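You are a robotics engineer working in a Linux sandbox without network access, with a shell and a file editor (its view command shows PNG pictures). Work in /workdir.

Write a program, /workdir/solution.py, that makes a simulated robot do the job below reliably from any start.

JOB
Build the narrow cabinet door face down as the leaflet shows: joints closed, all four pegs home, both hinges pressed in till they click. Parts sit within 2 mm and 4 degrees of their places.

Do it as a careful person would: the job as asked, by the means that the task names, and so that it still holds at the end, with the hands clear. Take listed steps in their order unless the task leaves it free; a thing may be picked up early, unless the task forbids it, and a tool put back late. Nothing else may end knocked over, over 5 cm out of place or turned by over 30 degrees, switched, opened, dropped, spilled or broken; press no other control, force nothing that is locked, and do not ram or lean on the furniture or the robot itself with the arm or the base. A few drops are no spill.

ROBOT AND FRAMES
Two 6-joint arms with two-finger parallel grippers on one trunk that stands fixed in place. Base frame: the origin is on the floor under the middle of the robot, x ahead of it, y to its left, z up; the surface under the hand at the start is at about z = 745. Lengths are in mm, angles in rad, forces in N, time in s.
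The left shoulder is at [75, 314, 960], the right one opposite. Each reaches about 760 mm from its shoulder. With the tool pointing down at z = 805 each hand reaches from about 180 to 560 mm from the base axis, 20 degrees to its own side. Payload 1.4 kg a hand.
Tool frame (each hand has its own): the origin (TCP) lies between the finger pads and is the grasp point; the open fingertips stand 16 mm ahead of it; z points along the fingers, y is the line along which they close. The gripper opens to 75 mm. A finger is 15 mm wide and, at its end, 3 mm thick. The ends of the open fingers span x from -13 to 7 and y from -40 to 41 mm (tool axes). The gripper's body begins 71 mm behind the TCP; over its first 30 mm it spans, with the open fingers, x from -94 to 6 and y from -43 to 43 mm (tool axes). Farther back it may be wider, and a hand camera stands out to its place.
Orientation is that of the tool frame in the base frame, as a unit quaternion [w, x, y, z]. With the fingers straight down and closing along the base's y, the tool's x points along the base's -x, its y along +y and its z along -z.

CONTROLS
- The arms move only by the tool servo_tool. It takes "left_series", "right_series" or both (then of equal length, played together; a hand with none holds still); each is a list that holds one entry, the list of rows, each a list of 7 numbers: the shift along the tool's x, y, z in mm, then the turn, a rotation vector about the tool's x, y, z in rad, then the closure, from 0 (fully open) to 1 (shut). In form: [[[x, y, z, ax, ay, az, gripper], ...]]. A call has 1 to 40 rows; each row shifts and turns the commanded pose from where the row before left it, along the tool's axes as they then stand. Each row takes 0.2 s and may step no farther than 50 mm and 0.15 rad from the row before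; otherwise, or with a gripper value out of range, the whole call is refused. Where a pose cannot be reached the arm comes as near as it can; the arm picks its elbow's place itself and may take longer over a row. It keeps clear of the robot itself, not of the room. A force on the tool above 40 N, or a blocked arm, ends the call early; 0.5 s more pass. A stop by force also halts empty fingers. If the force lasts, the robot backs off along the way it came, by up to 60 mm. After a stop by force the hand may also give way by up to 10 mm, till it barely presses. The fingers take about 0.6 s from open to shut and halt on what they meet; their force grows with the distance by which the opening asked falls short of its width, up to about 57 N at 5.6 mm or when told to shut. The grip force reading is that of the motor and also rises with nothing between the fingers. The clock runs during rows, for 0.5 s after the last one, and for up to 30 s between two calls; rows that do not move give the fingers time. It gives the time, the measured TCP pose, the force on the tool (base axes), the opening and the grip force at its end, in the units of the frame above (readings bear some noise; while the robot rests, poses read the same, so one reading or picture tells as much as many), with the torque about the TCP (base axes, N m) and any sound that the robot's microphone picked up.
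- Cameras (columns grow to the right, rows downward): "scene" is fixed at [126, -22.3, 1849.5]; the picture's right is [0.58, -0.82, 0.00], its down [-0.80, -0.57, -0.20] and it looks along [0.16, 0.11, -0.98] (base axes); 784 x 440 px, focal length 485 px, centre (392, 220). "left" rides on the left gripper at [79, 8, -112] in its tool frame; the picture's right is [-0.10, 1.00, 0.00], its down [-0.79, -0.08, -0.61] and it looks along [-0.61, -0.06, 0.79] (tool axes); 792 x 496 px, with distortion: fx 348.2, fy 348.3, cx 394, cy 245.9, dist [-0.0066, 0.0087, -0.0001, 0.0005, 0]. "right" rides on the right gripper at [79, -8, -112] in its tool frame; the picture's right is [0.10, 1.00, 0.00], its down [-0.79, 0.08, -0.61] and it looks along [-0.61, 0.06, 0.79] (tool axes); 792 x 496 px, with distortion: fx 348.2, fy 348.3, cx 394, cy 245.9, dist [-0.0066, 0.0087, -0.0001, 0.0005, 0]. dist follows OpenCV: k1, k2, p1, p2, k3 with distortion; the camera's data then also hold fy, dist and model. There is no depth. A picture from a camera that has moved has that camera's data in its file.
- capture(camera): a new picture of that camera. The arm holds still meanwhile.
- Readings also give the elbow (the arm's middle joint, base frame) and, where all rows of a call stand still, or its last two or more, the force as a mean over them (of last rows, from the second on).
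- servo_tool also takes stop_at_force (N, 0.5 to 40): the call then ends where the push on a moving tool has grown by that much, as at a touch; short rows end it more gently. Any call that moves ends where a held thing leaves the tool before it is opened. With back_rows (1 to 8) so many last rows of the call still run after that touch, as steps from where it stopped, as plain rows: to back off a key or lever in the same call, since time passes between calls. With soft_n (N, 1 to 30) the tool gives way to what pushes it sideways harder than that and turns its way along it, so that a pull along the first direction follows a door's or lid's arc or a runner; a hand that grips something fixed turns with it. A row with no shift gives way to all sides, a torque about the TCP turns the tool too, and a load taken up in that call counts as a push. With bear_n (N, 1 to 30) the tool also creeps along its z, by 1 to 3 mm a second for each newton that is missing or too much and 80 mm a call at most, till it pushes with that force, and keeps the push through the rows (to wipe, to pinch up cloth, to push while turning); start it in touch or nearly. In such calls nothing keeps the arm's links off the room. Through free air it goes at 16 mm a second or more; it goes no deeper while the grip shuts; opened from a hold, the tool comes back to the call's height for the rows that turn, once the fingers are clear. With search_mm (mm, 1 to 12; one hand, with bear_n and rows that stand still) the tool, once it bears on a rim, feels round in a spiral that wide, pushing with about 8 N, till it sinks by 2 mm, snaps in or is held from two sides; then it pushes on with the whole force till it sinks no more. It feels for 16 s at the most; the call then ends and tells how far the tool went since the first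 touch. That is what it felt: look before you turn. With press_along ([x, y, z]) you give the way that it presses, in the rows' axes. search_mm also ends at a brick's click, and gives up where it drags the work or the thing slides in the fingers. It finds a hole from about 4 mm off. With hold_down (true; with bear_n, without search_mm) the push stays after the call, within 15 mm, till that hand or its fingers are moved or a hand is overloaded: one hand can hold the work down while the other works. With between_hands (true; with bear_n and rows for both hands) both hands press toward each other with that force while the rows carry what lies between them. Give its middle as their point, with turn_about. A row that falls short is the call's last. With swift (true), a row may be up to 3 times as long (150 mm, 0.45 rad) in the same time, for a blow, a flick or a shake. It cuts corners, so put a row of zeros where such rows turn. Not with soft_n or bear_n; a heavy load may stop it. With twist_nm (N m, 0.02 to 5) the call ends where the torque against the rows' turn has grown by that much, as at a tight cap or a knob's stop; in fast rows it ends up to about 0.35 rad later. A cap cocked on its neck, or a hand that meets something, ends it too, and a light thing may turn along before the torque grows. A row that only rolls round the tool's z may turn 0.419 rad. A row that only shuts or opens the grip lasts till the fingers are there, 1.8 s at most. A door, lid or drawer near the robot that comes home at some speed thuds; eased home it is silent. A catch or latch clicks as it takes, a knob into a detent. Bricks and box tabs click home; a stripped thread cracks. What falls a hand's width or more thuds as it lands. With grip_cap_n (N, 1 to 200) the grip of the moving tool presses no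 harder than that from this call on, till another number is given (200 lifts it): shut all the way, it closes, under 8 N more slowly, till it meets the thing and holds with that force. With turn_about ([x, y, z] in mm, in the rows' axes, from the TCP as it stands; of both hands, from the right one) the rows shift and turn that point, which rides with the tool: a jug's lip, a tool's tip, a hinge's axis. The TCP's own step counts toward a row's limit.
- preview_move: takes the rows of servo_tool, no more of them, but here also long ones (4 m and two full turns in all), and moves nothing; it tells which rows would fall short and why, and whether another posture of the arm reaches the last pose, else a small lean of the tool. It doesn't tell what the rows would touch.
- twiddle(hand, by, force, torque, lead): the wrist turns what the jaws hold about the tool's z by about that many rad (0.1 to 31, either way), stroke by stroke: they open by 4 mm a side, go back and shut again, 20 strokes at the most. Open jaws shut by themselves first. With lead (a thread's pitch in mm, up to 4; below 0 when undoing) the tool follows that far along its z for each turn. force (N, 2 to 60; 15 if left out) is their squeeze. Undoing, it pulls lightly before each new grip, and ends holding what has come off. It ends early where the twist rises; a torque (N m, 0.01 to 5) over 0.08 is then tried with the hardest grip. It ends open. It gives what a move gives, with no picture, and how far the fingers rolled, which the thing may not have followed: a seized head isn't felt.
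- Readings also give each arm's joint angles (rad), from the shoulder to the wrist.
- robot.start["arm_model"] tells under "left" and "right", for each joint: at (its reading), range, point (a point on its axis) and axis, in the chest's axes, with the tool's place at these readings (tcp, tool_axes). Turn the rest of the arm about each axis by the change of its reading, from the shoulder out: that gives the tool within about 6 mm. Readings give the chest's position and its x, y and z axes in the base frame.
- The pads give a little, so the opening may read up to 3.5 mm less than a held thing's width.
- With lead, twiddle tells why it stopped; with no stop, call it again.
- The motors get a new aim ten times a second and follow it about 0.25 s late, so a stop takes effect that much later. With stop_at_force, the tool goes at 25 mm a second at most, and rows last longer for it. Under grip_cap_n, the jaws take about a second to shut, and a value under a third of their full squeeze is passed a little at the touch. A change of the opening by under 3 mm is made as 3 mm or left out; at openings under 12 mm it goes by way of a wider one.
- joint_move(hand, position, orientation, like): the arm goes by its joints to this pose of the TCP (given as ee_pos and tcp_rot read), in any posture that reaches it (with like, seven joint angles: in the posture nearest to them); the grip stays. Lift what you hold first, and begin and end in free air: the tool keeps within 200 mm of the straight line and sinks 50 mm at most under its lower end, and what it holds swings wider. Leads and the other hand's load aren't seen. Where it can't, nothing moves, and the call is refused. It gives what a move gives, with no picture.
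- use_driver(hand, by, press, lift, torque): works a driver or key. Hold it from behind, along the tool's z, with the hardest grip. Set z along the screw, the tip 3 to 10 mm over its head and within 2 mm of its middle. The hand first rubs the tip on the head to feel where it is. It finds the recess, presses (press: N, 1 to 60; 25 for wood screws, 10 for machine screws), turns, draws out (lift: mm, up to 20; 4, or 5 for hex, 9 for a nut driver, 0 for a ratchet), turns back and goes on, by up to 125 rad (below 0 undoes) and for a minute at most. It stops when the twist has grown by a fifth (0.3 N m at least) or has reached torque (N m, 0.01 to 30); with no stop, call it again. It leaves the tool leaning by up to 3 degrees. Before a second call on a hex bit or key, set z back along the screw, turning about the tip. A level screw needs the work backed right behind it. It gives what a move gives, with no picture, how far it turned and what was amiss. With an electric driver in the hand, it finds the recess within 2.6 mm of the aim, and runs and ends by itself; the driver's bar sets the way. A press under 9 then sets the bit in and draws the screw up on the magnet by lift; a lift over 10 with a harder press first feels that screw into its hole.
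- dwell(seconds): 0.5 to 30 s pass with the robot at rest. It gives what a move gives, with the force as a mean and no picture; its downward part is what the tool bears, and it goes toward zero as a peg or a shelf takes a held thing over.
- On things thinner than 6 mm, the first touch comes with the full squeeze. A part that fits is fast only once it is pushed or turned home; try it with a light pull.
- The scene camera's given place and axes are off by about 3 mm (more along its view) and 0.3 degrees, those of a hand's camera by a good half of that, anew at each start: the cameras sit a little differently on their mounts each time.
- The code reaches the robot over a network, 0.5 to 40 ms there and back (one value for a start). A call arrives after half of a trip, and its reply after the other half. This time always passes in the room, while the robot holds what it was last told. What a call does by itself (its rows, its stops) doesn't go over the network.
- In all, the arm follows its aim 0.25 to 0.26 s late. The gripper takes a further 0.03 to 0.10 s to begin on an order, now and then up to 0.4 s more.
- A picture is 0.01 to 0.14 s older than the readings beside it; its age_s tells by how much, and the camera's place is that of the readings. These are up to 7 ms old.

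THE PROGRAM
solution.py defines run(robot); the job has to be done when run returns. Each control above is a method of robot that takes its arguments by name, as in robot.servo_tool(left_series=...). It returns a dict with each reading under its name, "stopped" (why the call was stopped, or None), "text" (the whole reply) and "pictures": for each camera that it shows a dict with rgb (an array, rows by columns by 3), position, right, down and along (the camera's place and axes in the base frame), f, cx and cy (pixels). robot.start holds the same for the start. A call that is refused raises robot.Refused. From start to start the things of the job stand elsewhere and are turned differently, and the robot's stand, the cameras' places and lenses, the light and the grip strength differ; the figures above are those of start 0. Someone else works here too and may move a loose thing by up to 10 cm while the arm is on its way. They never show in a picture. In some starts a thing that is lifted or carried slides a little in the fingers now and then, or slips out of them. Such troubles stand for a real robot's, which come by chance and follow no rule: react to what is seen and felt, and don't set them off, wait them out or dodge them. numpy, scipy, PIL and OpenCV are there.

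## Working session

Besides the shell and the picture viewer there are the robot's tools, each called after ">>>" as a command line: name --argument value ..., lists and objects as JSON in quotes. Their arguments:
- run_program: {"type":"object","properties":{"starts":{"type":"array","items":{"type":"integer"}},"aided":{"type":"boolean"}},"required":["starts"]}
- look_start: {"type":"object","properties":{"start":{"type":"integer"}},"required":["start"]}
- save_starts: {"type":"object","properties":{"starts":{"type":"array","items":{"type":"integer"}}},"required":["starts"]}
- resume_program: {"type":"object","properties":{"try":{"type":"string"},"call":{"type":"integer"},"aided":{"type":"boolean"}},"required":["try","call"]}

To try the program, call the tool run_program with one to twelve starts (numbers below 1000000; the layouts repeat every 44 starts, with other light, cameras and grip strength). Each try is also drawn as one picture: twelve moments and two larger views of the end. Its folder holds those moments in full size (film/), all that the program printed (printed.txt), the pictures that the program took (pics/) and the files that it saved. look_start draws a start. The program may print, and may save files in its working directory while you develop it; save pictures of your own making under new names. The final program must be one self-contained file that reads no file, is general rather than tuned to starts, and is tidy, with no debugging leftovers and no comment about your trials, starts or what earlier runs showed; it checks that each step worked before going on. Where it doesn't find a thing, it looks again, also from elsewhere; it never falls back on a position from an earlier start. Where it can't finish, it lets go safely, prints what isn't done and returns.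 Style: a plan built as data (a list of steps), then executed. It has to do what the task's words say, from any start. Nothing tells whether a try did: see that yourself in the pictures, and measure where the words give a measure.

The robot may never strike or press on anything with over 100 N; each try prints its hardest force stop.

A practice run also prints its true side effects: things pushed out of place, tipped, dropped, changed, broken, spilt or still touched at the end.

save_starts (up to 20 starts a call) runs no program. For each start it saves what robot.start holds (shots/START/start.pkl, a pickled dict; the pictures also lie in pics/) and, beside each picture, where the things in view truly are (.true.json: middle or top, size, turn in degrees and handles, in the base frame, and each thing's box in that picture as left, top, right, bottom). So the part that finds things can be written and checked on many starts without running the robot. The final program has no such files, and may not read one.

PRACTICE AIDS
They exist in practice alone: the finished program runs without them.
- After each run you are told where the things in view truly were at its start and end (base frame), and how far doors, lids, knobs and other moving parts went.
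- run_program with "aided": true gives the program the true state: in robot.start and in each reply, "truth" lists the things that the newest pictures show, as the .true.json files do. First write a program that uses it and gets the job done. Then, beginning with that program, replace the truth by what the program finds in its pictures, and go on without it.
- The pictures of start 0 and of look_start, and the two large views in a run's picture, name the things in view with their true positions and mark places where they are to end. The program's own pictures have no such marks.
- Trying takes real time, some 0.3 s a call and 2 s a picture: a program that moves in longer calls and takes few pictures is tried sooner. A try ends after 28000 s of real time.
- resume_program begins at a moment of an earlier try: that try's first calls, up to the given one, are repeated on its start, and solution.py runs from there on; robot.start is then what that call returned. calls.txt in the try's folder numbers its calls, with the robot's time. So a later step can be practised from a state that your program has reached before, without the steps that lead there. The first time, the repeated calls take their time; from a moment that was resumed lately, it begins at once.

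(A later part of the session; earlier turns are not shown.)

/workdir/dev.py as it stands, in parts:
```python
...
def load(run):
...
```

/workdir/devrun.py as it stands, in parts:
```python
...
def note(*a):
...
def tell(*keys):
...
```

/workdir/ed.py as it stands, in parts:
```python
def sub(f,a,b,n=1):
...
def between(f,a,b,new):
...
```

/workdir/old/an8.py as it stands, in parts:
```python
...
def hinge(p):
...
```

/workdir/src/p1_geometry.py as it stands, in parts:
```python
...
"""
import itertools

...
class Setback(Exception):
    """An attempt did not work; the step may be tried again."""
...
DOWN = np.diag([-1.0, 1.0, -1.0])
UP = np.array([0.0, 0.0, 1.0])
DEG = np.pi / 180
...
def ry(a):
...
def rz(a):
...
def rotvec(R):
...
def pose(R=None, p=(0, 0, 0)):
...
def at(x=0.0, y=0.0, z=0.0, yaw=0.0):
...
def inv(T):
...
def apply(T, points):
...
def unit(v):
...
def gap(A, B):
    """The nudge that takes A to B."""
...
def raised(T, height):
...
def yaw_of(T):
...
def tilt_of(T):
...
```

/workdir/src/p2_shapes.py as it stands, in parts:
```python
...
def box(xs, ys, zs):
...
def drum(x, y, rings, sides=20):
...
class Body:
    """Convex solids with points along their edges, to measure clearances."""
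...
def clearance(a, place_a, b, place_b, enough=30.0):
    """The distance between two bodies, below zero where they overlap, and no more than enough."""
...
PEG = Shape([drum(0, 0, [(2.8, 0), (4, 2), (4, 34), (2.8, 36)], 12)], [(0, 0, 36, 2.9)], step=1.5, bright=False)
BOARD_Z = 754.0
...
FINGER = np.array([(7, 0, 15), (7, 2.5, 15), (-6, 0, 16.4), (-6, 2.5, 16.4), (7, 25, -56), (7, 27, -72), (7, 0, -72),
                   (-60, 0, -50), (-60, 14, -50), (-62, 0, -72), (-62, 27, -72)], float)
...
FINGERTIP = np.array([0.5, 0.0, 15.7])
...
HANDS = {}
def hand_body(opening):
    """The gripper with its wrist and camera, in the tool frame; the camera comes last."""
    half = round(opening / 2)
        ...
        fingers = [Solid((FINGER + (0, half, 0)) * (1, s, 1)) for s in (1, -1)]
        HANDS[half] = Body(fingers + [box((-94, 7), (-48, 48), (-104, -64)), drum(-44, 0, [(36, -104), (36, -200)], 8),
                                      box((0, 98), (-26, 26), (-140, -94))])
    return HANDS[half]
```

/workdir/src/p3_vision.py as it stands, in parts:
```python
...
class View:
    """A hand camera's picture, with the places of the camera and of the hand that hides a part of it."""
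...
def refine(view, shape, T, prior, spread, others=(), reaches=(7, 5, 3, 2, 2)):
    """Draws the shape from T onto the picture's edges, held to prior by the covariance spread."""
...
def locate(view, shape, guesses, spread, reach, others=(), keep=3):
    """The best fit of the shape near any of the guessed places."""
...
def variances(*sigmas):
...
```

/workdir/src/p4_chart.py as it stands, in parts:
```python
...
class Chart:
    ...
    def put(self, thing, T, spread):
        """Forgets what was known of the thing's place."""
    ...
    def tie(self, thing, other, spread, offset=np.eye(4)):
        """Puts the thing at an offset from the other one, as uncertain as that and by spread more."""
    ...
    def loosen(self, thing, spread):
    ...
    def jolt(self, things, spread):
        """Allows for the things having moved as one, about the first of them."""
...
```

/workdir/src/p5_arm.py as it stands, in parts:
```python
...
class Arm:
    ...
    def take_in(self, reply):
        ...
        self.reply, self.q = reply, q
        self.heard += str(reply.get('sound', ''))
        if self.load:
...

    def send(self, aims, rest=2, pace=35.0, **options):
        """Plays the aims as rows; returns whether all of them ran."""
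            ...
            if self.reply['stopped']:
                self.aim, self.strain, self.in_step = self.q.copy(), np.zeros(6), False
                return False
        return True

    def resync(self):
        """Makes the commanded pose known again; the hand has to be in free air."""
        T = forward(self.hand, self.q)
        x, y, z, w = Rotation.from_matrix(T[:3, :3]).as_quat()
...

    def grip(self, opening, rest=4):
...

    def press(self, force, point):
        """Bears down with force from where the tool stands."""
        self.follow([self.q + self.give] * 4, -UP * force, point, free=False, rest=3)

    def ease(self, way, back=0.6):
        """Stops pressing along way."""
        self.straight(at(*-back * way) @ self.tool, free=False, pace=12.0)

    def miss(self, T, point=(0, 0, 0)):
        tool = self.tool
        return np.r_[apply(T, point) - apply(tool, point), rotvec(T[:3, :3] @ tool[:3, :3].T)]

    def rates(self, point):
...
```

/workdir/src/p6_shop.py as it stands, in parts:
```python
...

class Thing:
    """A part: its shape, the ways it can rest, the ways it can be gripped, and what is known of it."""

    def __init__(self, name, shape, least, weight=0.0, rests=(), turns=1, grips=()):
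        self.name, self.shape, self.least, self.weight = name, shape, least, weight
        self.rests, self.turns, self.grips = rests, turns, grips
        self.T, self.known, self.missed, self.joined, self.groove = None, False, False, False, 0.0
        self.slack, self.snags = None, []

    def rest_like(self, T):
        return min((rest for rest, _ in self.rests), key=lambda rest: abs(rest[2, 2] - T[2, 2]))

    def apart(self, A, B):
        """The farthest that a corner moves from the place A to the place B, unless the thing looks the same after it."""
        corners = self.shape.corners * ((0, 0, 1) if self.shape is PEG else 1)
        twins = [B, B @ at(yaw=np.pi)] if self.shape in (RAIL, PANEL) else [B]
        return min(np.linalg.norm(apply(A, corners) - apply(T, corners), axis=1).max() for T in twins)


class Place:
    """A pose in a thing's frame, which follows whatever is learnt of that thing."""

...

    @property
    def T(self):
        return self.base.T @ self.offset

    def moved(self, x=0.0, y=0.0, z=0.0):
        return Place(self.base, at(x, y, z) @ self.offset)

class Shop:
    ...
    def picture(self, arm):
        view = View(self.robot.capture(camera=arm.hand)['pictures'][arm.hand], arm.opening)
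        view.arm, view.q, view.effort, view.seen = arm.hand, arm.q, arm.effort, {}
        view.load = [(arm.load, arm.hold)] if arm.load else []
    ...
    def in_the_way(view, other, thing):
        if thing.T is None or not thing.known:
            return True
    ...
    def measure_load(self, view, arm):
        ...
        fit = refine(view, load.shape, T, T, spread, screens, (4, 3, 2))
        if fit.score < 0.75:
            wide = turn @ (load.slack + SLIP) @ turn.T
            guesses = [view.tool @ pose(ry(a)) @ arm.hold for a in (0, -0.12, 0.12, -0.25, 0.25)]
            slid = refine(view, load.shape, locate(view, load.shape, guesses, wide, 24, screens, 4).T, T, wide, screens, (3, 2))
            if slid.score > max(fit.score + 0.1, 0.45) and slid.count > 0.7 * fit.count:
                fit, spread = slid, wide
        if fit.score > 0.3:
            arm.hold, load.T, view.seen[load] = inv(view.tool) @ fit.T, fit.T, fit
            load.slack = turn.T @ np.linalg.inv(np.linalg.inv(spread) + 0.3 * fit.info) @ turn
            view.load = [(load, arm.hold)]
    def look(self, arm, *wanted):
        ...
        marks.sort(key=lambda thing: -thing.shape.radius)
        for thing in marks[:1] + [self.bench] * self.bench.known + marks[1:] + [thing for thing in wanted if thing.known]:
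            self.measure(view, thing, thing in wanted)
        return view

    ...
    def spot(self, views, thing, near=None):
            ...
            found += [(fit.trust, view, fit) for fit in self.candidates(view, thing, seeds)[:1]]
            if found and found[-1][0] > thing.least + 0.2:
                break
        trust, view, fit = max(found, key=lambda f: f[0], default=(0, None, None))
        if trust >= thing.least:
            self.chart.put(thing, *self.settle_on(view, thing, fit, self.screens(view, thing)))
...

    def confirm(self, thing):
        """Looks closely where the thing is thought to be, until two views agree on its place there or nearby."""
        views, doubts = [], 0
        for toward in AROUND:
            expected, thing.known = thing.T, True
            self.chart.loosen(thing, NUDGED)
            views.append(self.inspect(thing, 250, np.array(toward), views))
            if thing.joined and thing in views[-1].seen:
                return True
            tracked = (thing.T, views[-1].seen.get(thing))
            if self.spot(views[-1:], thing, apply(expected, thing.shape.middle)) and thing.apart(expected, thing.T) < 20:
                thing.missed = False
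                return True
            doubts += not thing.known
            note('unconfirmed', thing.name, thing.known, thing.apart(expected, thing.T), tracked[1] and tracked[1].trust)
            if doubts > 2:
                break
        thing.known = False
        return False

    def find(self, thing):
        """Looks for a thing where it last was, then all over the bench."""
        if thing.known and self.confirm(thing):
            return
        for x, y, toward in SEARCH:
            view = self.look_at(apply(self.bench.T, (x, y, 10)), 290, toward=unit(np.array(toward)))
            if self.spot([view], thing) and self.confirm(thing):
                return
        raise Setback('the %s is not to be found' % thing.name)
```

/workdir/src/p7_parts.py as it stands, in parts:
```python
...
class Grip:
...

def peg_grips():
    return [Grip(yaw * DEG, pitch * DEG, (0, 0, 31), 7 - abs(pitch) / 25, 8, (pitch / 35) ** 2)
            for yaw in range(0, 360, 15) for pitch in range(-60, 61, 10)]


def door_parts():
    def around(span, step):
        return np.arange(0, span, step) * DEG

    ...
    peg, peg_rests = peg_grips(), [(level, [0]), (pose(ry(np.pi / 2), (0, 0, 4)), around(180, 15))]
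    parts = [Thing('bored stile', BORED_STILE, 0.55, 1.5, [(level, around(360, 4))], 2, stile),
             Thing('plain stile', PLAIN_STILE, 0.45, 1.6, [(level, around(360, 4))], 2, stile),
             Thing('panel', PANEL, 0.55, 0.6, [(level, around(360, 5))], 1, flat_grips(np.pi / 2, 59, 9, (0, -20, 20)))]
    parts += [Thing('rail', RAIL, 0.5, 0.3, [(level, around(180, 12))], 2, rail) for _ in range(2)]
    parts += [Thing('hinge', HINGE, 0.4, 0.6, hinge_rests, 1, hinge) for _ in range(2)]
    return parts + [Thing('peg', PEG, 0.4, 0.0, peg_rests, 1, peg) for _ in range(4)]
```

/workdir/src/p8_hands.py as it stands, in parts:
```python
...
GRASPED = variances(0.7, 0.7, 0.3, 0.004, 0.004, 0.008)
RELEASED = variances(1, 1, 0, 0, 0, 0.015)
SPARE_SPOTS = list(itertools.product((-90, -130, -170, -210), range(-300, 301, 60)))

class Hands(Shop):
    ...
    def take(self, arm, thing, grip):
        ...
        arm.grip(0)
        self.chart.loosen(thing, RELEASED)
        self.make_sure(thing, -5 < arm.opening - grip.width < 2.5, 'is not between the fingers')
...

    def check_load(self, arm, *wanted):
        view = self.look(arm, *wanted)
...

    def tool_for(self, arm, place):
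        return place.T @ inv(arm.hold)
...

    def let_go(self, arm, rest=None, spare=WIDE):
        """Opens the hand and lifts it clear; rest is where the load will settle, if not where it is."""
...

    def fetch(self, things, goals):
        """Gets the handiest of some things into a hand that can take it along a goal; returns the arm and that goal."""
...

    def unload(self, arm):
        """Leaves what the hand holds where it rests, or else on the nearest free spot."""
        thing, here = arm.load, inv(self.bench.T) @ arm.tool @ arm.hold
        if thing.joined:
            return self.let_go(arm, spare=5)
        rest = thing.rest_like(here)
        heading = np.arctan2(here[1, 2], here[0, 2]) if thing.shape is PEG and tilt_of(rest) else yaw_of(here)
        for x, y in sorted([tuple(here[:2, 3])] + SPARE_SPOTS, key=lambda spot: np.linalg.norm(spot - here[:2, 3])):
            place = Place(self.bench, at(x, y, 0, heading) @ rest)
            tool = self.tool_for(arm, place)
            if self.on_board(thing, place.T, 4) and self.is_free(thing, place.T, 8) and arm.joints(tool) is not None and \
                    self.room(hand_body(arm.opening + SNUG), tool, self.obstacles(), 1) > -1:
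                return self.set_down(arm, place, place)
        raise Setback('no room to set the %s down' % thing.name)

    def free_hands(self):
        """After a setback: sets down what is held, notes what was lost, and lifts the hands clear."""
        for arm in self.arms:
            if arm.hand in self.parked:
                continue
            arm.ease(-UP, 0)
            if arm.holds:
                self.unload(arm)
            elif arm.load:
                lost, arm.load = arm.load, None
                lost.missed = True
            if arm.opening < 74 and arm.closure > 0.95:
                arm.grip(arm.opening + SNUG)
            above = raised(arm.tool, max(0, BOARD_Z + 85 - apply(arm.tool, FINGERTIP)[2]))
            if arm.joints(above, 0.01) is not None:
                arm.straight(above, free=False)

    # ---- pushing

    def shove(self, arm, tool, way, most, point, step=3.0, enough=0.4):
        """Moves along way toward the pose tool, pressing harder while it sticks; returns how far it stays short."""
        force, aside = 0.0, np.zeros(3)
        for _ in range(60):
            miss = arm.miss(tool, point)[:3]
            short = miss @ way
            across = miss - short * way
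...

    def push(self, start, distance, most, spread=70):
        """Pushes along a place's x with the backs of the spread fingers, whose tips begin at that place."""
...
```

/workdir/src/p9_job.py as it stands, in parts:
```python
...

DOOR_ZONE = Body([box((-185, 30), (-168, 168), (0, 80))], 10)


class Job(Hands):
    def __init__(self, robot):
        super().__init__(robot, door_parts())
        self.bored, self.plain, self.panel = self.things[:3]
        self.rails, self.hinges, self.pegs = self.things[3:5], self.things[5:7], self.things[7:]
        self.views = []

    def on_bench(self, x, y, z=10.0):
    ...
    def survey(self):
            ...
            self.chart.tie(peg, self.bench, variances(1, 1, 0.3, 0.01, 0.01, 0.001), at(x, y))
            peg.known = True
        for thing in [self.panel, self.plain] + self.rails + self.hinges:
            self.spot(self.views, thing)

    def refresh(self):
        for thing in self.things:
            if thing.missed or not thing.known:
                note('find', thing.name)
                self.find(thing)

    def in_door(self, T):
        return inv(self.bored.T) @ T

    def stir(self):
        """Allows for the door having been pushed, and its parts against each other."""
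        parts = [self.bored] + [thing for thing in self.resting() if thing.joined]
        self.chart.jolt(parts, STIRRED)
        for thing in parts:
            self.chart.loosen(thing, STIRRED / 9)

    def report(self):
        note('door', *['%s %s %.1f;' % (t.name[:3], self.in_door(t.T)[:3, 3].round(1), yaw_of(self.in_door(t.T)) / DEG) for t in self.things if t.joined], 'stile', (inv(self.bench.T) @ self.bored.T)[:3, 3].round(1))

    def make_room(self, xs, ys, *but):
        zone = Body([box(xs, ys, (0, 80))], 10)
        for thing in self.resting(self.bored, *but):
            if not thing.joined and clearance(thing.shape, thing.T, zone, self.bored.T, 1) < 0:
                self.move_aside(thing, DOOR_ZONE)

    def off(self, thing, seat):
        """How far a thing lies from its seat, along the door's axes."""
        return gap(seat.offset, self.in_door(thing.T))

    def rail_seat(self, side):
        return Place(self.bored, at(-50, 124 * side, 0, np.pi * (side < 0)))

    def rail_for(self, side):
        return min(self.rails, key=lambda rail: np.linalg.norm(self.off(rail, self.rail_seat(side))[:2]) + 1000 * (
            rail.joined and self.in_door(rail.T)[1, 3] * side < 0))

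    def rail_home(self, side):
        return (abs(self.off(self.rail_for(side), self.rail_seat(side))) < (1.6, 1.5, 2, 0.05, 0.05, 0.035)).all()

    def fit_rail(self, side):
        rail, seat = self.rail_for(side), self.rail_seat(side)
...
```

```bash
cd /workdir; python3 - <<'EOF'
import pickle,glob,numpy as np,os
for f in sorted(glob.glob('runs/0*/log.pkl')):
    try: L=pickle.load(open(f,'rb'))
    except Exception as e: continue
    if not isinstance(L,dict) or 'log' not in L: continue
    ev=[(n,r.get('heard'),(r.get('stopped') or '')[:90]) for n,_,r in L['log'] if r.get('heard') or r.get('stopped')]
    print(f[5:-8],len(L['log']),ev[:8])
EOF
```

```text
011_start0 18 []
012_start12 18 []
012_start13 18 []
012_start20 18 []
012_start25 19 []
012_start3 18 []
012_start30 18 []
012_start36 18 []
012_start40 18 []
012_start43 18 []
012_start9 18 []
013_start0 106 []
013_start36 25 [(42, None, 'stopped in row 6 (right hand): the held thing left the tool; the commanded pose is now the')]
014_start0 120 []
014_start48 44 [(68, None, 'stopped in row 7 (right hand): the arm was blocked (hand on something outside); the comman')]
015_start0 19 []
015_start25 56 []
016_start0 68 []
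016_start25 6 []
017_start0 216 []
017_start25 87 []
018_start0 9 []
019_start0 88 []
020_start0 140 [(377, None, 'stopped in row 8 (left hand): the arm was blocked; the commanded pose is now the measured ')]
021_start0 12 []
022_start0 8 []
023_start1 2 []
024_start0 22 [(465, 'thud, thud, thud', '')]
025_start0 99 [(129, 'snap', ''), (131, None, 'stopped in row 7 (left hand): the arm was blocked; the commanded pose is now the measured ')]
025_start3 163 [(156, 'snap', ''), (157, None, 'stopped in row 7 (left hand): the arm was blocked; the commanded pose is now the measured '), (212, None, 'stopped in row 7 (left hand): the arm was blocked; the commanded pose is now the measured ')]
025_start30 108 [(72, 'snap', '')]
025_start41 135 [(138, None, 'stopped in row 5 (left hand): the held thing left the tool; the commanded pose is now the ')]
025_start42 167 [(98, None, 'stopped in row 13 (left hand): the force on the tool passed its limit at 40 N (the reading'), (204, 'thud, thud, thud', '')]
025_start9 83 []
027_start3 197 []
```

```bash
cd /workdir; python3 - <<'EOF'
from ed import sub,between
# hand model
sub('src/p2_shapes.py',"""        HANDS[half] = Body(fingers + [box((-94, 7), (-48, 48), (-104, -64)), drum(-44, 0, [(36, -104), (36, -200)], 8),
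                                      box((0, 98), (-26, 26), (-140, -94))])""",
"""        HANDS[half] = Body(fingers + [box((-94, 7), (-48, 48), (-104, -64)), box((-94, -50), (-half - 22, half + 22), (-72, -50)),
                                      drum(-44, 0, [(36, -104), (36, -200)], 8), box((0, 98), (-26, 26), (-140, -94))])""")
sub('src/p2_shapes.py','"""The gripper with its wrist and camera, in the tool frame; the camera comes last."""','"""The fingers, the palm, the fingers\' slides, the wrist and the camera, in the tool frame."""')
# arm
sub('src/p5_arm.py',"self.heard += str(reply.get('sound', ''))","self.heard += str(reply.get('heard') or '')")
sub('src/p5_arm.py','''    def resync(self):
        """Makes the commanded pose known again; the hand has to be in free air."""
''','''    def lose_aim(self):
        self.aim, self.strain, self.in_step = self.q.copy(), np.zeros(6), False

    def resync(self):
        """Makes the commanded pose known again; the hand has to be in free air."""
''')
sub('src/p5_arm.py',"""                self.aim, self.strain, self.in_step = self.q.copy(), np.zeros(6), False
                return False""","""                self.lose_aim()
                return False""")
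between('src/p5_arm.py',"    def press(self, force, point):","    def ease(",'''    def press(self, force, point):
        """Bears down with force from where the tool stands; the robot's own force control takes the hard pushes."""
        try:
            if force <= 20:
                return self.follow([self.q + self.give] * 4, -UP * force, point, free=False, rest=3)
            self.send([], 25, bear_n=force, press_along=(-self.tool[2, :3]).tolist())
            self.lose_aim()
        except Setback:
            if 'left the tool' in self.reply['stopped']:
                raise

''')
# shop
between('src/p6_shop.py',"class Thing:","    def rest_like",'''class Thing:
    """A part: its shape, the ways it can rest, the ways it can be gripped, and what is known of it.

    It is joined once it has entered its joint, and has a seat, which it follows from then on, once it is fast there.
    """

    def __init__(self, name, shape, least, weight=0.0, rests=(), turns=1, grips=()):
        self.name, self.shape, self.least, self.weight = name, shape, least, weight
        self.rests, self.turns, self.grips = rests, turns, grips
        self.place, self.seat, self.known, self.missed, self.joined = np.eye(4), None, False, True, False
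        self.groove, self.slack, self.snags = 0.0, None, []

    @property
    def T(self):
        return self.seat.T if self.seat else self.place

    @T.setter
    def T(self, T):
        self.place = T

''')
sub('src/p6_shop.py',"        if thing.T is None or not thing.known:","        if not thing.known:")
sub('src/p6_shop.py',"""        view = View(self.robot.capture(camera=arm.hand)['pictures'][arm.hand], arm.opening)
""","""        view = View(self.robot.capture(camera=arm.hand)['pictures'][arm.hand], arm.opening)
""")
sub('src/p6_shop.py',"""        for thing in marks[:1] + [self.bench] * self.bench.known + marks[1:] + [thing for thing in wanted if thing.known]:
            self.measure(view, thing, thing in wanted)
""","""        for thing in marks[:1] + [self.bench] + marks[1:] + list(wanted):
            if thing.known and not thing.seat:
                self.measure(view, thing, thing in wanted)
""")
between('src/p6_shop.py',"        if fit.score < 0.75:\n            wide","        if fit.score > 0.3:",'''        wide = turn @ (load.slack + SLIP) @ turn.T
        for good, angles in ((0.75, (0, -0.12, 0.12, -0.25, 0.25)), (0.35, (-0.4, 0.4, -0.55, 0.55, -0.7, 0.7))):
            if fit.score < good:
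                guesses = [view.tool @ pose(ry(a)) @ arm.hold for a in angles]
                slid = refine(view, load.shape, locate(view, load.shape, guesses, wide, 24, screens, 4).T, T, wide, screens, (3, 2))
                if slid.score > max(fit.score + 0.1, 0.45) and slid.count > 0.7 * fit.count:
                    fit, spread = slid, wide
''')
sub('src/p6_shop.py',"""            if found and found[-1][0] > thing.least + 0.2:""","""            if found and found[-1][0] > thing.least + 0.28:""")
sub('src/p6_shop.py',"        if trust >= thing.least:","        if trust >= thing.least + 0.07:")
between('src/p6_shop.py',"    def confirm(self, thing):",None,'''    def confirm(self, thing):
        """Looks closely where the thing is thought to be, until two views agree on its place there or nearby."""
        views, doubts = [], 0
        for toward in AROUND[:3] * thing.joined:
            self.chart.loosen(thing, STIRRED)
            views.append(self.inspect(thing, 250, np.array(toward), views))
            if thing in views[-1].seen:
                return True
        for toward in AROUND:
            expected, thing.known = thing.T, True
            self.chart.loosen(thing, NUDGED)
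            views.append(self.inspect(thing, 250, np.array(toward), views))
            if self.spot(views[-1:], thing, apply(expected, thing.shape.middle)) and thing.apart(expected, thing.T) < 20:
                thing.missed = False
                return True
            doubts += not thing.known
            note('unconfirmed', thing.name, thing.known, thing.apart(expected, thing.T))
            if doubts > 2:
                break
        thing.known = False
        return False

    def find(self, thing):
        """Looks for a thing where it last was, then all over the bench."""
        note('find', thing.name, thing.known)
        if thing.known and self.confirm(thing):
            return True
        for x, y, toward in SEARCH:
            view = self.look_at(apply(self.bench.T, (x, y, 10)), 290, toward=unit(np.array(toward)))
            if self.spot([view], thing) and self.confirm(thing):
                return True
        thing.missed = False
        return False
''')
sub('src/p7_parts.py',"BORED_STILE, 0.55","BORED_STILE, 0.5")
sub('src/p7_parts.py',"PLAIN_STILE, 0.45","PLAIN_STILE, 0.4")
sub('src/p7_parts.py',"PANEL, 0.55","PANEL, 0.5")
sub('src/p7_parts.py',"RAIL, 0.5,","RAIL, 0.47,")
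sub('src/p7_parts.py',"HINGE, 0.4,","HINGE, 0.3,")
sub('src/p7_parts.py',"PEG, 0.4,","PEG, 0.35,")
between('src/p7_parts.py',"def peg_grips","def door_parts",'''def peg_grips():
    """Grips on the peg's upper end, and shallow slanting ones for a peg that lies on its side."""
    holds = [(pitch, 31, 7 - abs(pitch) / 25, (pitch / 35) ** 2) for pitch in range(-50, 51, 10)]
    holds += [(side * pitch, 29, depth, 4) for side in (1, -1) for pitch, depth in ((45, -2.2), (52, -1.2), (60, -0.3))]
    return [Grip(yaw * DEG, pitch * DEG, (0, 0, height), depth, 8, cost) for yaw in range(0, 360, 15) for pitch, height, depth, cost in holds]


''')
# hands
sub('src/p8_hands.py',"""RELEASED = variances(1, 1, 0, 0, 0, 0.015)
""","""PINCHED = variances(1, 1, 0, 0, 0, 0.015)
SET_DOWN = variances(2, 2, 0.1, 0.001, 0.001, 0.03)
""")
sub('src/p8_hands.py',"self.chart.loosen(thing, RELEASED)","self.chart.loosen(thing, PINCHED)")
between('src/p8_hands.py',"    def check_load","    def tool_for",'''    def check_load(self, arm):
        """Looks at the load, which has to be in the hand still and, unless it is small and dark, plain to see."""
        view = self.look(arm)
        if not arm.holds or arm.load.shape.bright and arm.load not in view.seen:
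            raise Setback('the %s is not safe in the hand' % arm.load.name)

''')
between('src/p8_hands.py',"    def let_go","    def fetch",'''    def let_go(self, arm, spare, rest=None, spread=SET_DOWN):
        """Opens the hand and lifts it clear; rest is where the load will settle. Returns whether it is seen there."""
        thing, T = arm.load, arm.tool @ arm.hold
        if rest:
            self.chart.tie(thing, rest.base, spread, rest.offset)
        elif thing.shape.bright:
            self.chart.put(thing, at(*T[:2, 3], BOARD_Z, yaw_of(T)), spread)
        else:
            self.chart.put(thing, T, variances(1, 1, 2, 0.02, 0.02, 0.02))
        arm.load = None
        arm.grip(arm.opening + spare + 2)
        arm.straight(raised(arm.tool, self.lift_for(thing, arm.tool) + 15), free=False)
        if not arm.in_step:
            arm.resync()
        return thing in self.look(arm, thing).seen

    def touch_down(self, arm, drop, rest):
        arm.straight(self.tool_for(arm, drop.moved(z=3)))
        arm.settle(self.tool_for(arm, drop.moved(z=2)), (2, 2, 1, 0.015, 0.015, 0.03), arm.hold[:3, 3])
        arm.straight(self.tool_for(arm, drop.moved(z=-0.5)), free=False)
        thing = arm.load
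        thing.missed = not self.let_go(arm, SNUG, rest)

    def set_down(self, arm, drop, rest):
        thing = arm.load
        self.reach(arm, self.tool_for(arm, drop.moved(z=20)))
        self.check_load(arm)
        self.touch_down(arm, drop, rest)
        if thing.missed and not self.confirm(thing):
            self.make_sure(thing, False, 'did not stay where it was put')

''')
between('src/p8_hands.py',"    def unload(self, arm):","    # ---- pushing",'''    def unload(self, arm):
        """Leaves what the hand holds in its joint, or else on the nearest free spot, level if the hand can do that."""
        thing = arm.load
        if thing.joined:
            return self.let_go(arm, 5)
        self.rise(arm, apply(thing.T, thing.shape.corners)[:, 2].min(), 24)
        here = inv(self.bench.T) @ thing.T
        rest = thing.rest_like(here)
        heading = np.arctan2(here[1, 2], here[0, 2]) if thing.shape is PEG and tilt_of(rest) else yaw_of(here)
        spots = sorted([tuple(here[:2, 3])] + SPARE_SPOTS, key=lambda spot: np.linalg.norm(spot - here[:2, 3]))
        for R, (x, y), turn in itertools.product((rz(heading) @ rest[:3, :3], here[:3, :3]), spots, (0, -0.6, 0.6)):
            place = Place(self.bench, pose(rz(turn) @ R, (x, y, -(thing.shape.corners @ R[2]).min())))
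            tool = self.tool_for(arm, place)
            if self.on_board(thing, place.T, 15) and self.is_free(thing, place.T) and all(
                    arm.joints(raised(tool, z)) is not None for z in (0, 45)) and self.room(
                    hand_body(arm.opening + SNUG), tool, self.obstacles(), 1) > -1:
                self.reach(arm, raised(tool, 20))
                self.look(arm)
                return self.touch_down(arm, place, place)
        self.shove(arm, raised(arm.tool, -150), -UP, 2, arm.hold[:3, 3], 6.0)
        arm.ease(-UP)
        self.let_go(arm, SNUG)
        thing.missed = True

    @staticmethod
    def rise(arm, z, height):
        """Lifts the hand straight up till what is now at z is height over the board, or as far as the arm reaches."""
        for share in (1, 0.6, 0.3):
            above = raised(arm.tool, share * max(0, BOARD_Z + height - z))
            if arm.joints(above, 0.015) is not None:
                return arm.straight(above, free=False)

    def free_hands(self):
        """After a setback: sets down what is held, notes what was lost, and lifts the hands clear."""
        for arm in self.arms:
            if arm.hand in self.parked:
                continue
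            arm.follow([arm.q + arm.give], free=False)
            if arm.holds:
                self.unload(arm)
            elif arm.load:
                lost, arm.load = arm.load, None
                lost.missed = True
            if arm.opening < 74 and arm.closure > 0.95:
                arm.grip(arm.opening + SNUG)
            self.rise(arm, apply(arm.tool, FINGERTIP)[2], 90)
            if not arm.in_step:
                arm.resync()

''')
between('src/p8_hands.py',"    def push(self",None,'''    def push(self, edge, distance, most, spread=70):
        """Pushes a part's edge by distance along its x, with the backs of the spread fingers."""
        options = []
        for arm, pitch in itertools.product(self.arms, np.arange(-40, -14, 5) * DEG):
            R = ry(pitch) @ DOWN
            offset = pose(R, -R @ FINGER[2] * (1, 1, 0) - R @ FINGERTIP * UP + 4 * UP)
            tools = [edge.T @ at(x=x, z=z) @ offset for x, z in ((-6, 30), (-6, 0), (distance, 0))]
            joints = [arm.joints(T, 0.1) for T in tools]
            room = min(self.room(hand_body(spread), T, self.clutter(), 10) for T in tools[:2])
            if all(q is not None for q in joints) and room > 1.5:
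                options.append((abs(pitch + 0.55) - room / 20 + np.exp(-(joints[2][2] - 0.5) / 0.3), arm, offset))
        if not options:
            raise Setback('no room to push')
        _, arm, offset = min(options, key=lambda option: option[0])
        self.open(arm, spread)
        self.reach(arm, edge.T @ at(x=-6, z=30) @ offset)
        self.look(arm)
        arm.straight(edge.T @ at(x=-6) @ offset)
        arm.settle(edge.T @ at(x=-6) @ offset, (1.5, 1.5, 1, 0.02, 0.02, 0.012), FINGERTIP)
        way = edge.T[:3, 0]
        self.shove(arm, edge.T @ at(x=distance) @ offset, way, most, FINGERTIP, 4.0)
        arm.ease(way, 3)
        arm.straight(at(*(-5 * way + 30 * UP)) @ arm.tool, free=False)
        return arm
''')
between('src/p9_job.py',"    def refresh(self):",None,'''    def refresh(self):
        for thing in self.things:
            if thing.missed and not thing.seat:
                self.find(thing)

    def loose(self, things):
        """Those of the things that are still to be fitted; if none of them has been found, they are sought anew."""
        things = [thing for thing in things if not thing.joined]
        found = [thing for thing in things if thing.known] or [thing for thing in things[:1] if self.find(thing)]
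        if not found:
            raise Setback('the part is not to be found')
        return found

    def choice(self, things, seat, reach):
        """The one of several like things that has entered this joint, or else the loose ones."""
        return [thing for thing in things if thing.joined and np.linalg.norm(self.off(thing, seat)[:2]) < reach] or self.loose(things)

    def in_door(self, T):
        return inv(self.bored.T) @ T

    def stir(self):
        """Allows for the door having been pushed, and its parts against each other."""
        parts = [self.bored] + [thing for thing in self.resting() if thing.joined and not thing.seat]
        self.chart.jolt(parts, STIRRED)
        for thing in parts:
            self.chart.loosen(thing, STIRRED / 9)

    def report(self):
        note('door', *['%s %s %.1f;' % (t.name[:3], self.in_door(t.T)[:3, 3].round(1), yaw_of(self.in_door(t.T)) / DEG) for t in self.things if t.joined and not t.seat], 'stile', (inv(self.bench.T) @ self.bored.T)[:3, 3].round(1))

    def make_room(self, xs, ys, *but):
        zone = Body([box(xs, ys, (0, 80))], 10)
        for thing in self.resting(self.bored, *but):
            if not thing.joined and clearance(thing.shape, thing.T, zone, self.bench.T, 1) < 0:
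                self.move_aside(thing, DOOR_ZONE)

    @staticmethod
    def off(thing, seat):
        """How far a thing lies from a seat, along the axes of the seat's base."""
        return gap(seat.offset, inv(seat.base.T) @ thing.T)

    def miss(self, things, seats, *tolerance):
        """How many tolerances the best placed of the things lies from the nearest of the seats."""
        return min([np.inf] + [abs(self.off(thing, seat) / tolerance).max() for thing in things if thing.known for seat in seats])

    # ---- the bored stile

    def bored_miss(self):
        if self.panel.seat:
            return 0.0
        return self.miss([self.bored], [Place(self.bench, at(x=2))], 7, 12, 3, 0.05, 0.05, 0.035)

    def lay_bored(self):
        self.make_room((-62, 30), (-168, 168))
        if self.miss(self.loose([self.bored]), [Place(self.bench, at(x=-12))], 18, 11, 3, 0.05, 0.05, 0.12) > 1:
            arm, (place,) = self.fetch([self.bored], [[Place(self.bench, at(x=-12))]])
            self.set_down(arm, place, place)
        x = (inv(self.bench.T) @ self.bored.T)[0, 3]
        arm = self.push(Place(self.bench, at(x - 26)), 8 - x, 5)
        self.chart.tie(self.bored, self.bench, PUSHED, at(x=5))
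        self.look(arm, self.bored)

    # ---- the rails

    def rail_seat(self, side):
        return Place(self.bored, at(-50, 124 * side, 0, np.pi * (side < 0)))

    def rail_miss(self, side):
        return self.miss(self.rails, [self.rail_seat(side)], 1.6, 1.5, 2, 0.05, 0.05, 0.035)

    def fit_rail(self, side):
        seat = self.rail_seat(side)
        rail = min(self.choice(self.rails, seat, 60), key=lambda rail: np.linalg.norm(self.off(rail, seat)[:2]))
        before, tip = seat.moved(-32, -2 * side), (52 * side, 0, 9.5)
        self.make_room((-145, -26), (80 * side, 168 * side), rail)
        views = []
        while rail.groove < 1.2 and not rail.joined and len(views) < 4:
            side_on = rail.T[:3, 1] * (-1) ** len(views) * -np.sign(rail.T[0, 1] + 1e-9)
            views.append(self.inspect(rail, 170, side_on + UP, views))
        arm, _ = self.fetch([rail], [[before, seat]])
        if not rail.joined:
            self.lower(arm, before)
            self.steer(arm, before.moved(z=1.2), tip, (1.5, 0.7, 0.7, 0.012, 0.012, 0.01))
        point, (ahead, left) = apply(arm.hold, tip), self.bored.T[:3, :2].T
        rail.joined = True
        arm.straight(self.tool_for(arm, seat.moved(-25, -2 * side)), 3.0, free=False, pace=4.0)
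        for outward in (0.7, 1.8, -0.5):
            self.shove(arm, self.tool_for(arm, seat.moved(-25, outward * side)), left * side, 1.5, point)
            self.shove(arm, self.tool_for(arm, seat.moved(7, 0.5 * outward * side)), ahead, 8, point)
            arm.ease(ahead)
            self.stir()
            self.check_load(arm)
            off = self.off(rail, seat)
            note('depth', off)
            if off[0] > -10:
                break
            arm.straight(self.tool_for(arm, seat.moved(-25, off[1])), free=False)
        self.let_go(arm, WIDE)
        self.report()
        tell('rail', 'bored')

    # ---- the panel

    def panel_seats(self):
        return [Place(self.bored, at(-50, 0, 0, yaw)) for yaw in (0, np.pi)]

    def panel_miss(self):
        return self.miss([self.panel], self.panel_seats(), 2.2, 2.5, 2, 0.05, 0.05, 0.03)

    def enter_panel(self):
        self.make_room((-162, -26), (-112, 112), self.panel)
        goals = [[seat.moved(-60), seat.moved(-22)] for seat in self.panel_seats()]
        arm, (before, inside) = self.fetch([self.panel] if self.panel.joined else self.loose([self.panel]), goals)
        if self.panel.joined:
            arm.straight(self.tool_for(arm, before.moved(z=0.5)), 4.0, free=False, pace=6.0)
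        else:
            self.lower(arm, before)
        self.steer(arm, before.moved(z=1.2), (0, 0, 9), (1.5, 0.7, 0.7, 0.004, 0.012, 0.008))
        ahead = self.bored.T[:3, 0]
        arm.straight(self.tool_for(arm, before.moved(z=-0.5)), free=False)
        self.panel.joined = True
        self.shove(arm, self.tool_for(arm, inside.moved(z=-0.5)), ahead, 3, arm.hold[:3, 3], enough=2)
        arm.ease(ahead)
        self.stir()
        self.let_go(arm, 6)
        self.report()
        tell('rail', 'bored', 'panel')

    def has_entered(self, thing, x):
        return thing.joined and self.in_door(thing.T)[0, 3] > x

    def push_home(self, thing, half, x, beyond, most):
        """Pushes a part that has entered its joints on to x, and beyond that if the door gives way."""
        T = self.in_door(thing.T)
        arm = self.push(Place(self.bored, at(T[0, 3] - half, T[1, 3])), x - T[0, 3] + beyond, most)
        self.chart.tie(thing, self.bored, PUSHED, at(x, T[1, 3], 0, np.pi * (T[0, 0] < 0)))
        self.stir()
        self.look(arm, thing)
        self.report()
        tell('rail', 'stile', 'panel')

    def fit_panel(self):
        if not self.has_entered(self.panel, -85):
            self.enter_panel()
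        if self.has_entered(self.panel, -85):
            self.push_home(self.panel, 29.5, -50, 0, 4)

    # ---- the plain stile

    def plain_miss(self):
        return self.miss([self.plain], [Place(self.bored, at(-100, 0, 0, np.pi))], 1.4, 2, 2, 0.05, 0.05, 0.01)

    def enter_plain(self):
        self.make_room((-182, -74), (-160, 160), self.plain)
        goal = [Place(self.bored, at(x, 0, 0, np.pi)) for x in (-132, -116)]
        arm, _ = self.fetch([self.plain] if self.plain.joined else self.loose([self.plain]), [goal])
        if self.plain.joined:
            arm.straight(self.tool_for(arm, goal[0].moved(z=0.5)), 4.0, free=False, pace=6.0)
        else:
            self.lower(arm, goal[0])
        tips = [apply(self.in_door(rail.T), (-52 * np.sign(self.in_door(rail.T)[0, 0]), 0, 0)) for rail in self.rails]
        note('tips', tips)
        before, inside = (place.moved(y=np.mean(tips, 0)[1]) for place in goal)
        self.steer(arm, before.moved(z=1.2), (0, 0, 9), (1.5, 0.4, 0.7, 0.005, 0.012, 0.005))
        ahead = self.bored.T[:3, 0]
        self.plain.joined = True
        for aside in (0, 1, -1, 2, -2):
            arm.settle(self.tool_for(arm, before.moved(2, aside, 0.3)), (1.5, 0.4, 0.8, 0.006, 0.015, 0.006), arm.hold[:3, 3], free=False)
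            self.shove(arm, self.tool_for(arm, inside.moved(y=aside, z=-0.3)), ahead, 4, arm.hold[:3, 3], enough=1)
            arm.ease(ahead)
            self.stir()
            self.check_load(arm)
            self.report()
            if self.has_entered(self.plain, -119):
                break
        self.let_go(arm, 5)
        self.report()

    def fit_plain(self):
        if not self.has_entered(self.plain, -120):
            self.enter_plain()
        if self.has_entered(self.plain, -120):
            for thing in self.rails + [self.panel]:
                seats = self.panel_seats() if thing is self.panel else [self.rail_seat(side) for side in (1, -1)]
                thing.seat = min(seats, key=lambda seat: np.linalg.norm(self.off(thing, seat)))
            self.push_home(self.plain, 26, -100, 10, 12)

    # ---- pegs and hinges

    def find_hole(self, arm, seat, rim, twist):
        """Sets the load's end into its hole, whose rim lies so high over the seat."""
        thing = arm.load
        note('hold', arm.hand, arm.hold[:3, 3], rotvec(arm.tool[:3, :3] @ DOWN) / DEG)
        self.lower(arm, seat.moved(z=rim + 1), 16)
        for _ in range(4):
            fall = arm.fall(arm.hold[:3, 3])
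            over = seat.moved(*(rim * UP - 3 * fall) @ seat.base.T[:3, :3])
            ok = self.steer(arm, over, (0, 0, 0), (0.35, 0.35, 1.2, 0.02, 0.02, twist), fall)
            note('over', ok, self.off(thing, over), arm.hold[:3, 3], np.sqrt(np.diag(thing.slack))[:3])
            arm.stoop(self.off(thing, seat)[2] - rim + 4, arm.hold[:3, 3])
            note('stooped', self.off(thing, seat), arm.force)
            self.shove(arm, self.tool_for(arm, seat.moved(z=rim - 7)), -UP, 4, arm.hold[:3, 3], 2.5)
            arm.ease(-UP)
            self.check_load(arm)
            note('touch', self.off(thing, seat), arm.hold[:3, 3])
            if self.off(thing, seat)[2] < rim - 2.5:
                thing.joined = True
                return
            arm.straight(raised(arm.tool, 3))
        raise Setback('the %s does not find its hole' % thing.name)

    def seated_miss(self, things, seat):
        return 0.0 if any(thing.seat and np.linalg.norm(self.off(thing, seat)[:3]) < 1 for thing in things) else np.inf

    def peg_seat(self, stile, side):
        return Place(self.bored, at(-12, 124 * side, 3)) if stile == 'bored' else Place(self.plain, at(-12, -124 * side, 3))

    def peg_miss(self, *hole):
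        return self.seated_miss(self.pegs, self.peg_seat(*hole))

    def fit_peg(self, *hole):
        seat = self.peg_seat(*hole)
        pegs = self.choice(self.pegs, seat, 10)
        if pegs[0].joined:
            self.push_home(self.plain, 26, -100, 10, 12)
        goals = [[Place(seat.base, seat.offset @ at(z=z, yaw=yaw * DEG)) for z in (20, 0)] for yaw in range(0, 360, 15)]
        arm, (_, seat) = self.fetch(pegs, goals)
        peg = arm.load
        if not peg.joined:
            self.find_hole(arm, seat, 16, 0.05)
        for force in (7, 13, 19):
            self.shove(arm, self.tool_for(arm, seat.moved(z=-3)), -UP, 4, arm.hold[:3, 3], 3.0)
            arm.press(force, arm.hold[:3, 3])
            arm.ease(-UP, 0)
            self.stir()
            self.check_load(arm)
            height = self.off(peg, seat)[2]
            note('pressed', force, self.off(peg, seat), arm.hold[:3, 3])
            if height < 1.5:
                break
        seen = self.let_go(arm, SNUG, seat.moved(z=max(height, 0)), IN_HOLE)
        note('left', seen, self.off(peg, seat))
        tell('peg', 'stile')
        if self.off(peg, seat)[2] < 2:
            peg.seat = seat

    def hinge_seat(self, side):
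        return Place(self.bored, at(3.5, 62 * side, 8))

    def hinge_miss(self, side):
        return self.seated_miss(self.hinges, self.hinge_seat(side))

    def fit_hinge(self, side):
        seat = self.hinge_seat(side)
        arm, _ = self.fetch(self.choice(self.hinges, seat, 15), [[seat.moved(z=15), seat]])
        hinge, arm.heard = arm.load, ''
        if not hinge.joined:
            self.find_hole(arm, seat, 11, 0.012)
        try:
            self.shove(arm, self.tool_for(arm, seat.moved(z=-2)), -UP, 4, arm.hold[:3, 3], 3.0)
            for force in (9, 14, 19, 25, 30):
                if not arm.clicked:
                    arm.press(force, arm.hold[:3, 3])
                    note('press', force, self.off(hinge, seat), arm.force, arm.heard, arm.reply['stopped'])
        finally:
            hinge.seat = seat if arm.clicked else None
        arm.ease(-UP)
        self.stir()
        if not hinge.seat:
            self.check_load(arm)
            arm.straight(self.tool_for(arm, seat.moved(z=25)), 3.0, free=False, pace=6.0)
            hinge.joined = False
            raise Setback('the hinge does not click')
        self.let_go(arm, SNUG)
        tell('hinge', 'stile')

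    # ---- carrying out a plan

    def attempt(self, name, action, *args):
        """Runs an action; after a setback, frees the hands. Returns whether there was none."""
        try:
            action(*args)
            return True
        except (Setback, self.robot.Refused) as trouble:
            print('%s: %s' % (name, trouble))
            note('SETBACK %s: %s' % (name, trouble))
            return False

    def recover(self):
        any(self.attempt('freeing the hands', self.free_hands) for _ in range(3))

    def undone(self, plan):
        """The steps from the first one that is not done; one that has passed its check is allowed more slack."""
        for k, step in enumerate(plan):
            if step.miss(self, *step.args) > (3 if step in self.passed else 1):
                self.passed.discard(step)
                return plan[k:]
            if step not in self.passed: note('PASSED', step.name); checkpoint(step)
            self.passed.add(step)
        return []

    def advance(self, plan):
        self.refresh()
        for step in self.undone(plan)[:1]:
            self.tries[step] += 1
            note('STEP', step.name, self.tries[step], step.miss(self, *step.args))
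            step.do(self, *step.args)

    def execute(self, plan):
        """Works at the first step that is not done, till all are done or one has failed too often."""
        for _ in range(4 * len(plan) + 10):
            if not self.attempt('setback', self.advance, plan):
                self.recover()
            if not self.undone(plan) or max(self.tries.values(), default=0) >= 8:
                break

    def finish(self):
        for arm in self.arms:
            if not self.attempt('parking', self.park, arm):
                self.recover()
                self.attempt('parking', self.park, arm)


Step = collections.namedtuple('Step', 'name miss do args')

PLAN = [Step('bored stile against the fence', Job.bored_miss, Job.lay_bored, ()),
        Step('left rail', Job.rail_miss, Job.fit_rail, (1,)),
        Step('right rail', Job.rail_miss, Job.fit_rail, (-1,)),
        Step('panel', Job.panel_miss, Job.fit_panel, ()),
        Step('plain stile', Job.plain_miss, Job.fit_plain, ()),
        Step('far left peg', Job.peg_miss, Job.fit_peg, ('bored', 1)),
        Step('far right peg', Job.peg_miss, Job.fit_peg, ('bored', -1)),
        Step('near right peg', Job.peg_miss, Job.fit_peg, ('plain', -1)),
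        Step('near left peg', Job.peg_miss, Job.fit_peg, ('plain', 1)),
        Step('left hinge', Job.hinge_miss, Job.fit_hinge, (1,)),
        Step('right hinge', Job.hinge_miss, Job.fit_hinge, (-1,))]


def run(robot):
    job = Job(robot)
    if any(job.attempt('survey', job.survey) for _ in range(3)):
        job.execute(PLAN)
    job.finish()
    undone = job.undone(PLAN)
    print('Not done: ' + ', '.join(step.name for step in undone) if undone else 'The door is built.')
''')
sub('src/p9_job.py',"""(0, 80))], 10)


class Job""","""(0, 80))], 10)
PUSHED = variances(5, 2, 0.1, 0.001, 0.001, 0.02)
IN_HOLE = variances(0.2, 0.2, 2, 0.01, 0.01, 0.001)


class Job""")
sub('src/p9_job.py',"        self.views = []\n","        self.views, self.passed, self.tries = [], set(), collections.Counter()\n")
sub('src/p9_job.py',"            peg.known = True\n","            peg.known, peg.missed = True, False\n")
sub('src/p1_geometry.py',"import itertools","import collections\nimport itertools")
sub('src/p5_arm.py','''    @property
    def force(self):''','''    @property
    def clicked(self):
        return 'snap' in self.heard or 'click' in self.heard

    @property
    def force(self):''')
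EOF
python3 -c "
import sys; sys.path.insert(0,'src'); import p9_job"; cat t_plan.py
```

```text
"""plans every layout with the true places, teleporting"""
import sys,time
from off import *
from truth import things
from dev import start_of
class R:
    def __init__(s,st): s.start=st
def setup(s):
    J=Job(R(start_of(s))); T=things(s); S=variances(1,1,1,.01,.01,.01)
    bench=[np.array(t['centre'])+(d,0,0) for t in T for k,d in (('layout',13),('bored',0),('leaflet',-150)) if k in t['name']][0]; B=at(bench[0],bench[1],754)
    J.chart.put(J.bench,B,S); J.bench.known=True; J.chart.put(J.bored,B@at(5),S); J.bored.known=True
    for key,ths in (('plain',[J.plain]),('panel',[J.panel]),('rail',J.rails),('hinge',J.hinges)):
        for th,t in zip(ths,[t for t in T if key in t['name']]): J.chart.put(th,truth_pose(t),S); th.known=True
    for p,(x,y) in zip(J.pegs,PEG_STORE): J.chart.put(p,B@at(x,y),S); p.known=True
    return J
def go(J,th,goals,final=None):
    if not th.known: return '?'
    out=''
    for k in range(5):
        c,a,g,tg,fin=J.choose(th,goals,3)
        if a is None: out+='FAIL(%s t%d y%d)'%(J.in_door(th.T)[:2,3].round(),tilt_of(th.T)/DEG,yaw_of(th.T)/DEG); tg=goals[0]; break
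        out+=a.hand[0]
        if fin: out+='%d'%(np.arccos(-(tg[-1].T@g.T)[2,2])/DEG); break
        th.T=tg[1].T
    th.T=(final or tg[-1]).T; th.joined=True; return out
for s in map(int,sys.argv[1:] if __name__=="__main__" else []):
    J=setup(s); t=time.process_time(); out=[]
    for side in (1,-1):
        seat=J.rail_seat(side); c=[r for r in J.rails if r.known and not r.joined]
        out.append(go(J,J.nearest(c,seat),[[seat.moved(-32,-2*side),seat]]) if c else '?')
    out.append(go(J,J.panel,[[Place(J.bored,at(x,0,0,yaw)) for x in (-110,-72)] for yaw in (0,np.pi)],Place(J.bored,at(-50))))
    out.append(go(J,J.plain,[[Place(J.bored,at(x,0,0,np.pi)) for x in (-132,-116)]],Place(J.bored,at(-100,0,0,np.pi)))); out.append('|')
    if not J.plain.known: J.chart.put(J.plain,J.bored.T@at(-100,0,0,np.pi),np.eye(6)); J.plain.known=True
    for step in PLAN[4:8]:
        seat=J.peg_seat(*step[3:]); out.append(go(J,J.nearest(J.pegs,seat),[[Place(seat.base,seat.offset@at(z=z,yaw=yaw*DEG)) for z in (20,0)] for yaw in range(0,360,15)]))
    out.append('|')
    for side in (1,-1):
        seat=J.hinge_seat(side); c=[r for r in J.hinges if r.known and not r.joined]
        out.append(go(J,J.nearest(c,seat),[[seat.moved(z=16),seat]]) if c else '?')
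    print(s,J.bench.T[:2,3],' '.join(out),'%.0fs'%(time.process_time()-t),flush=True)
```

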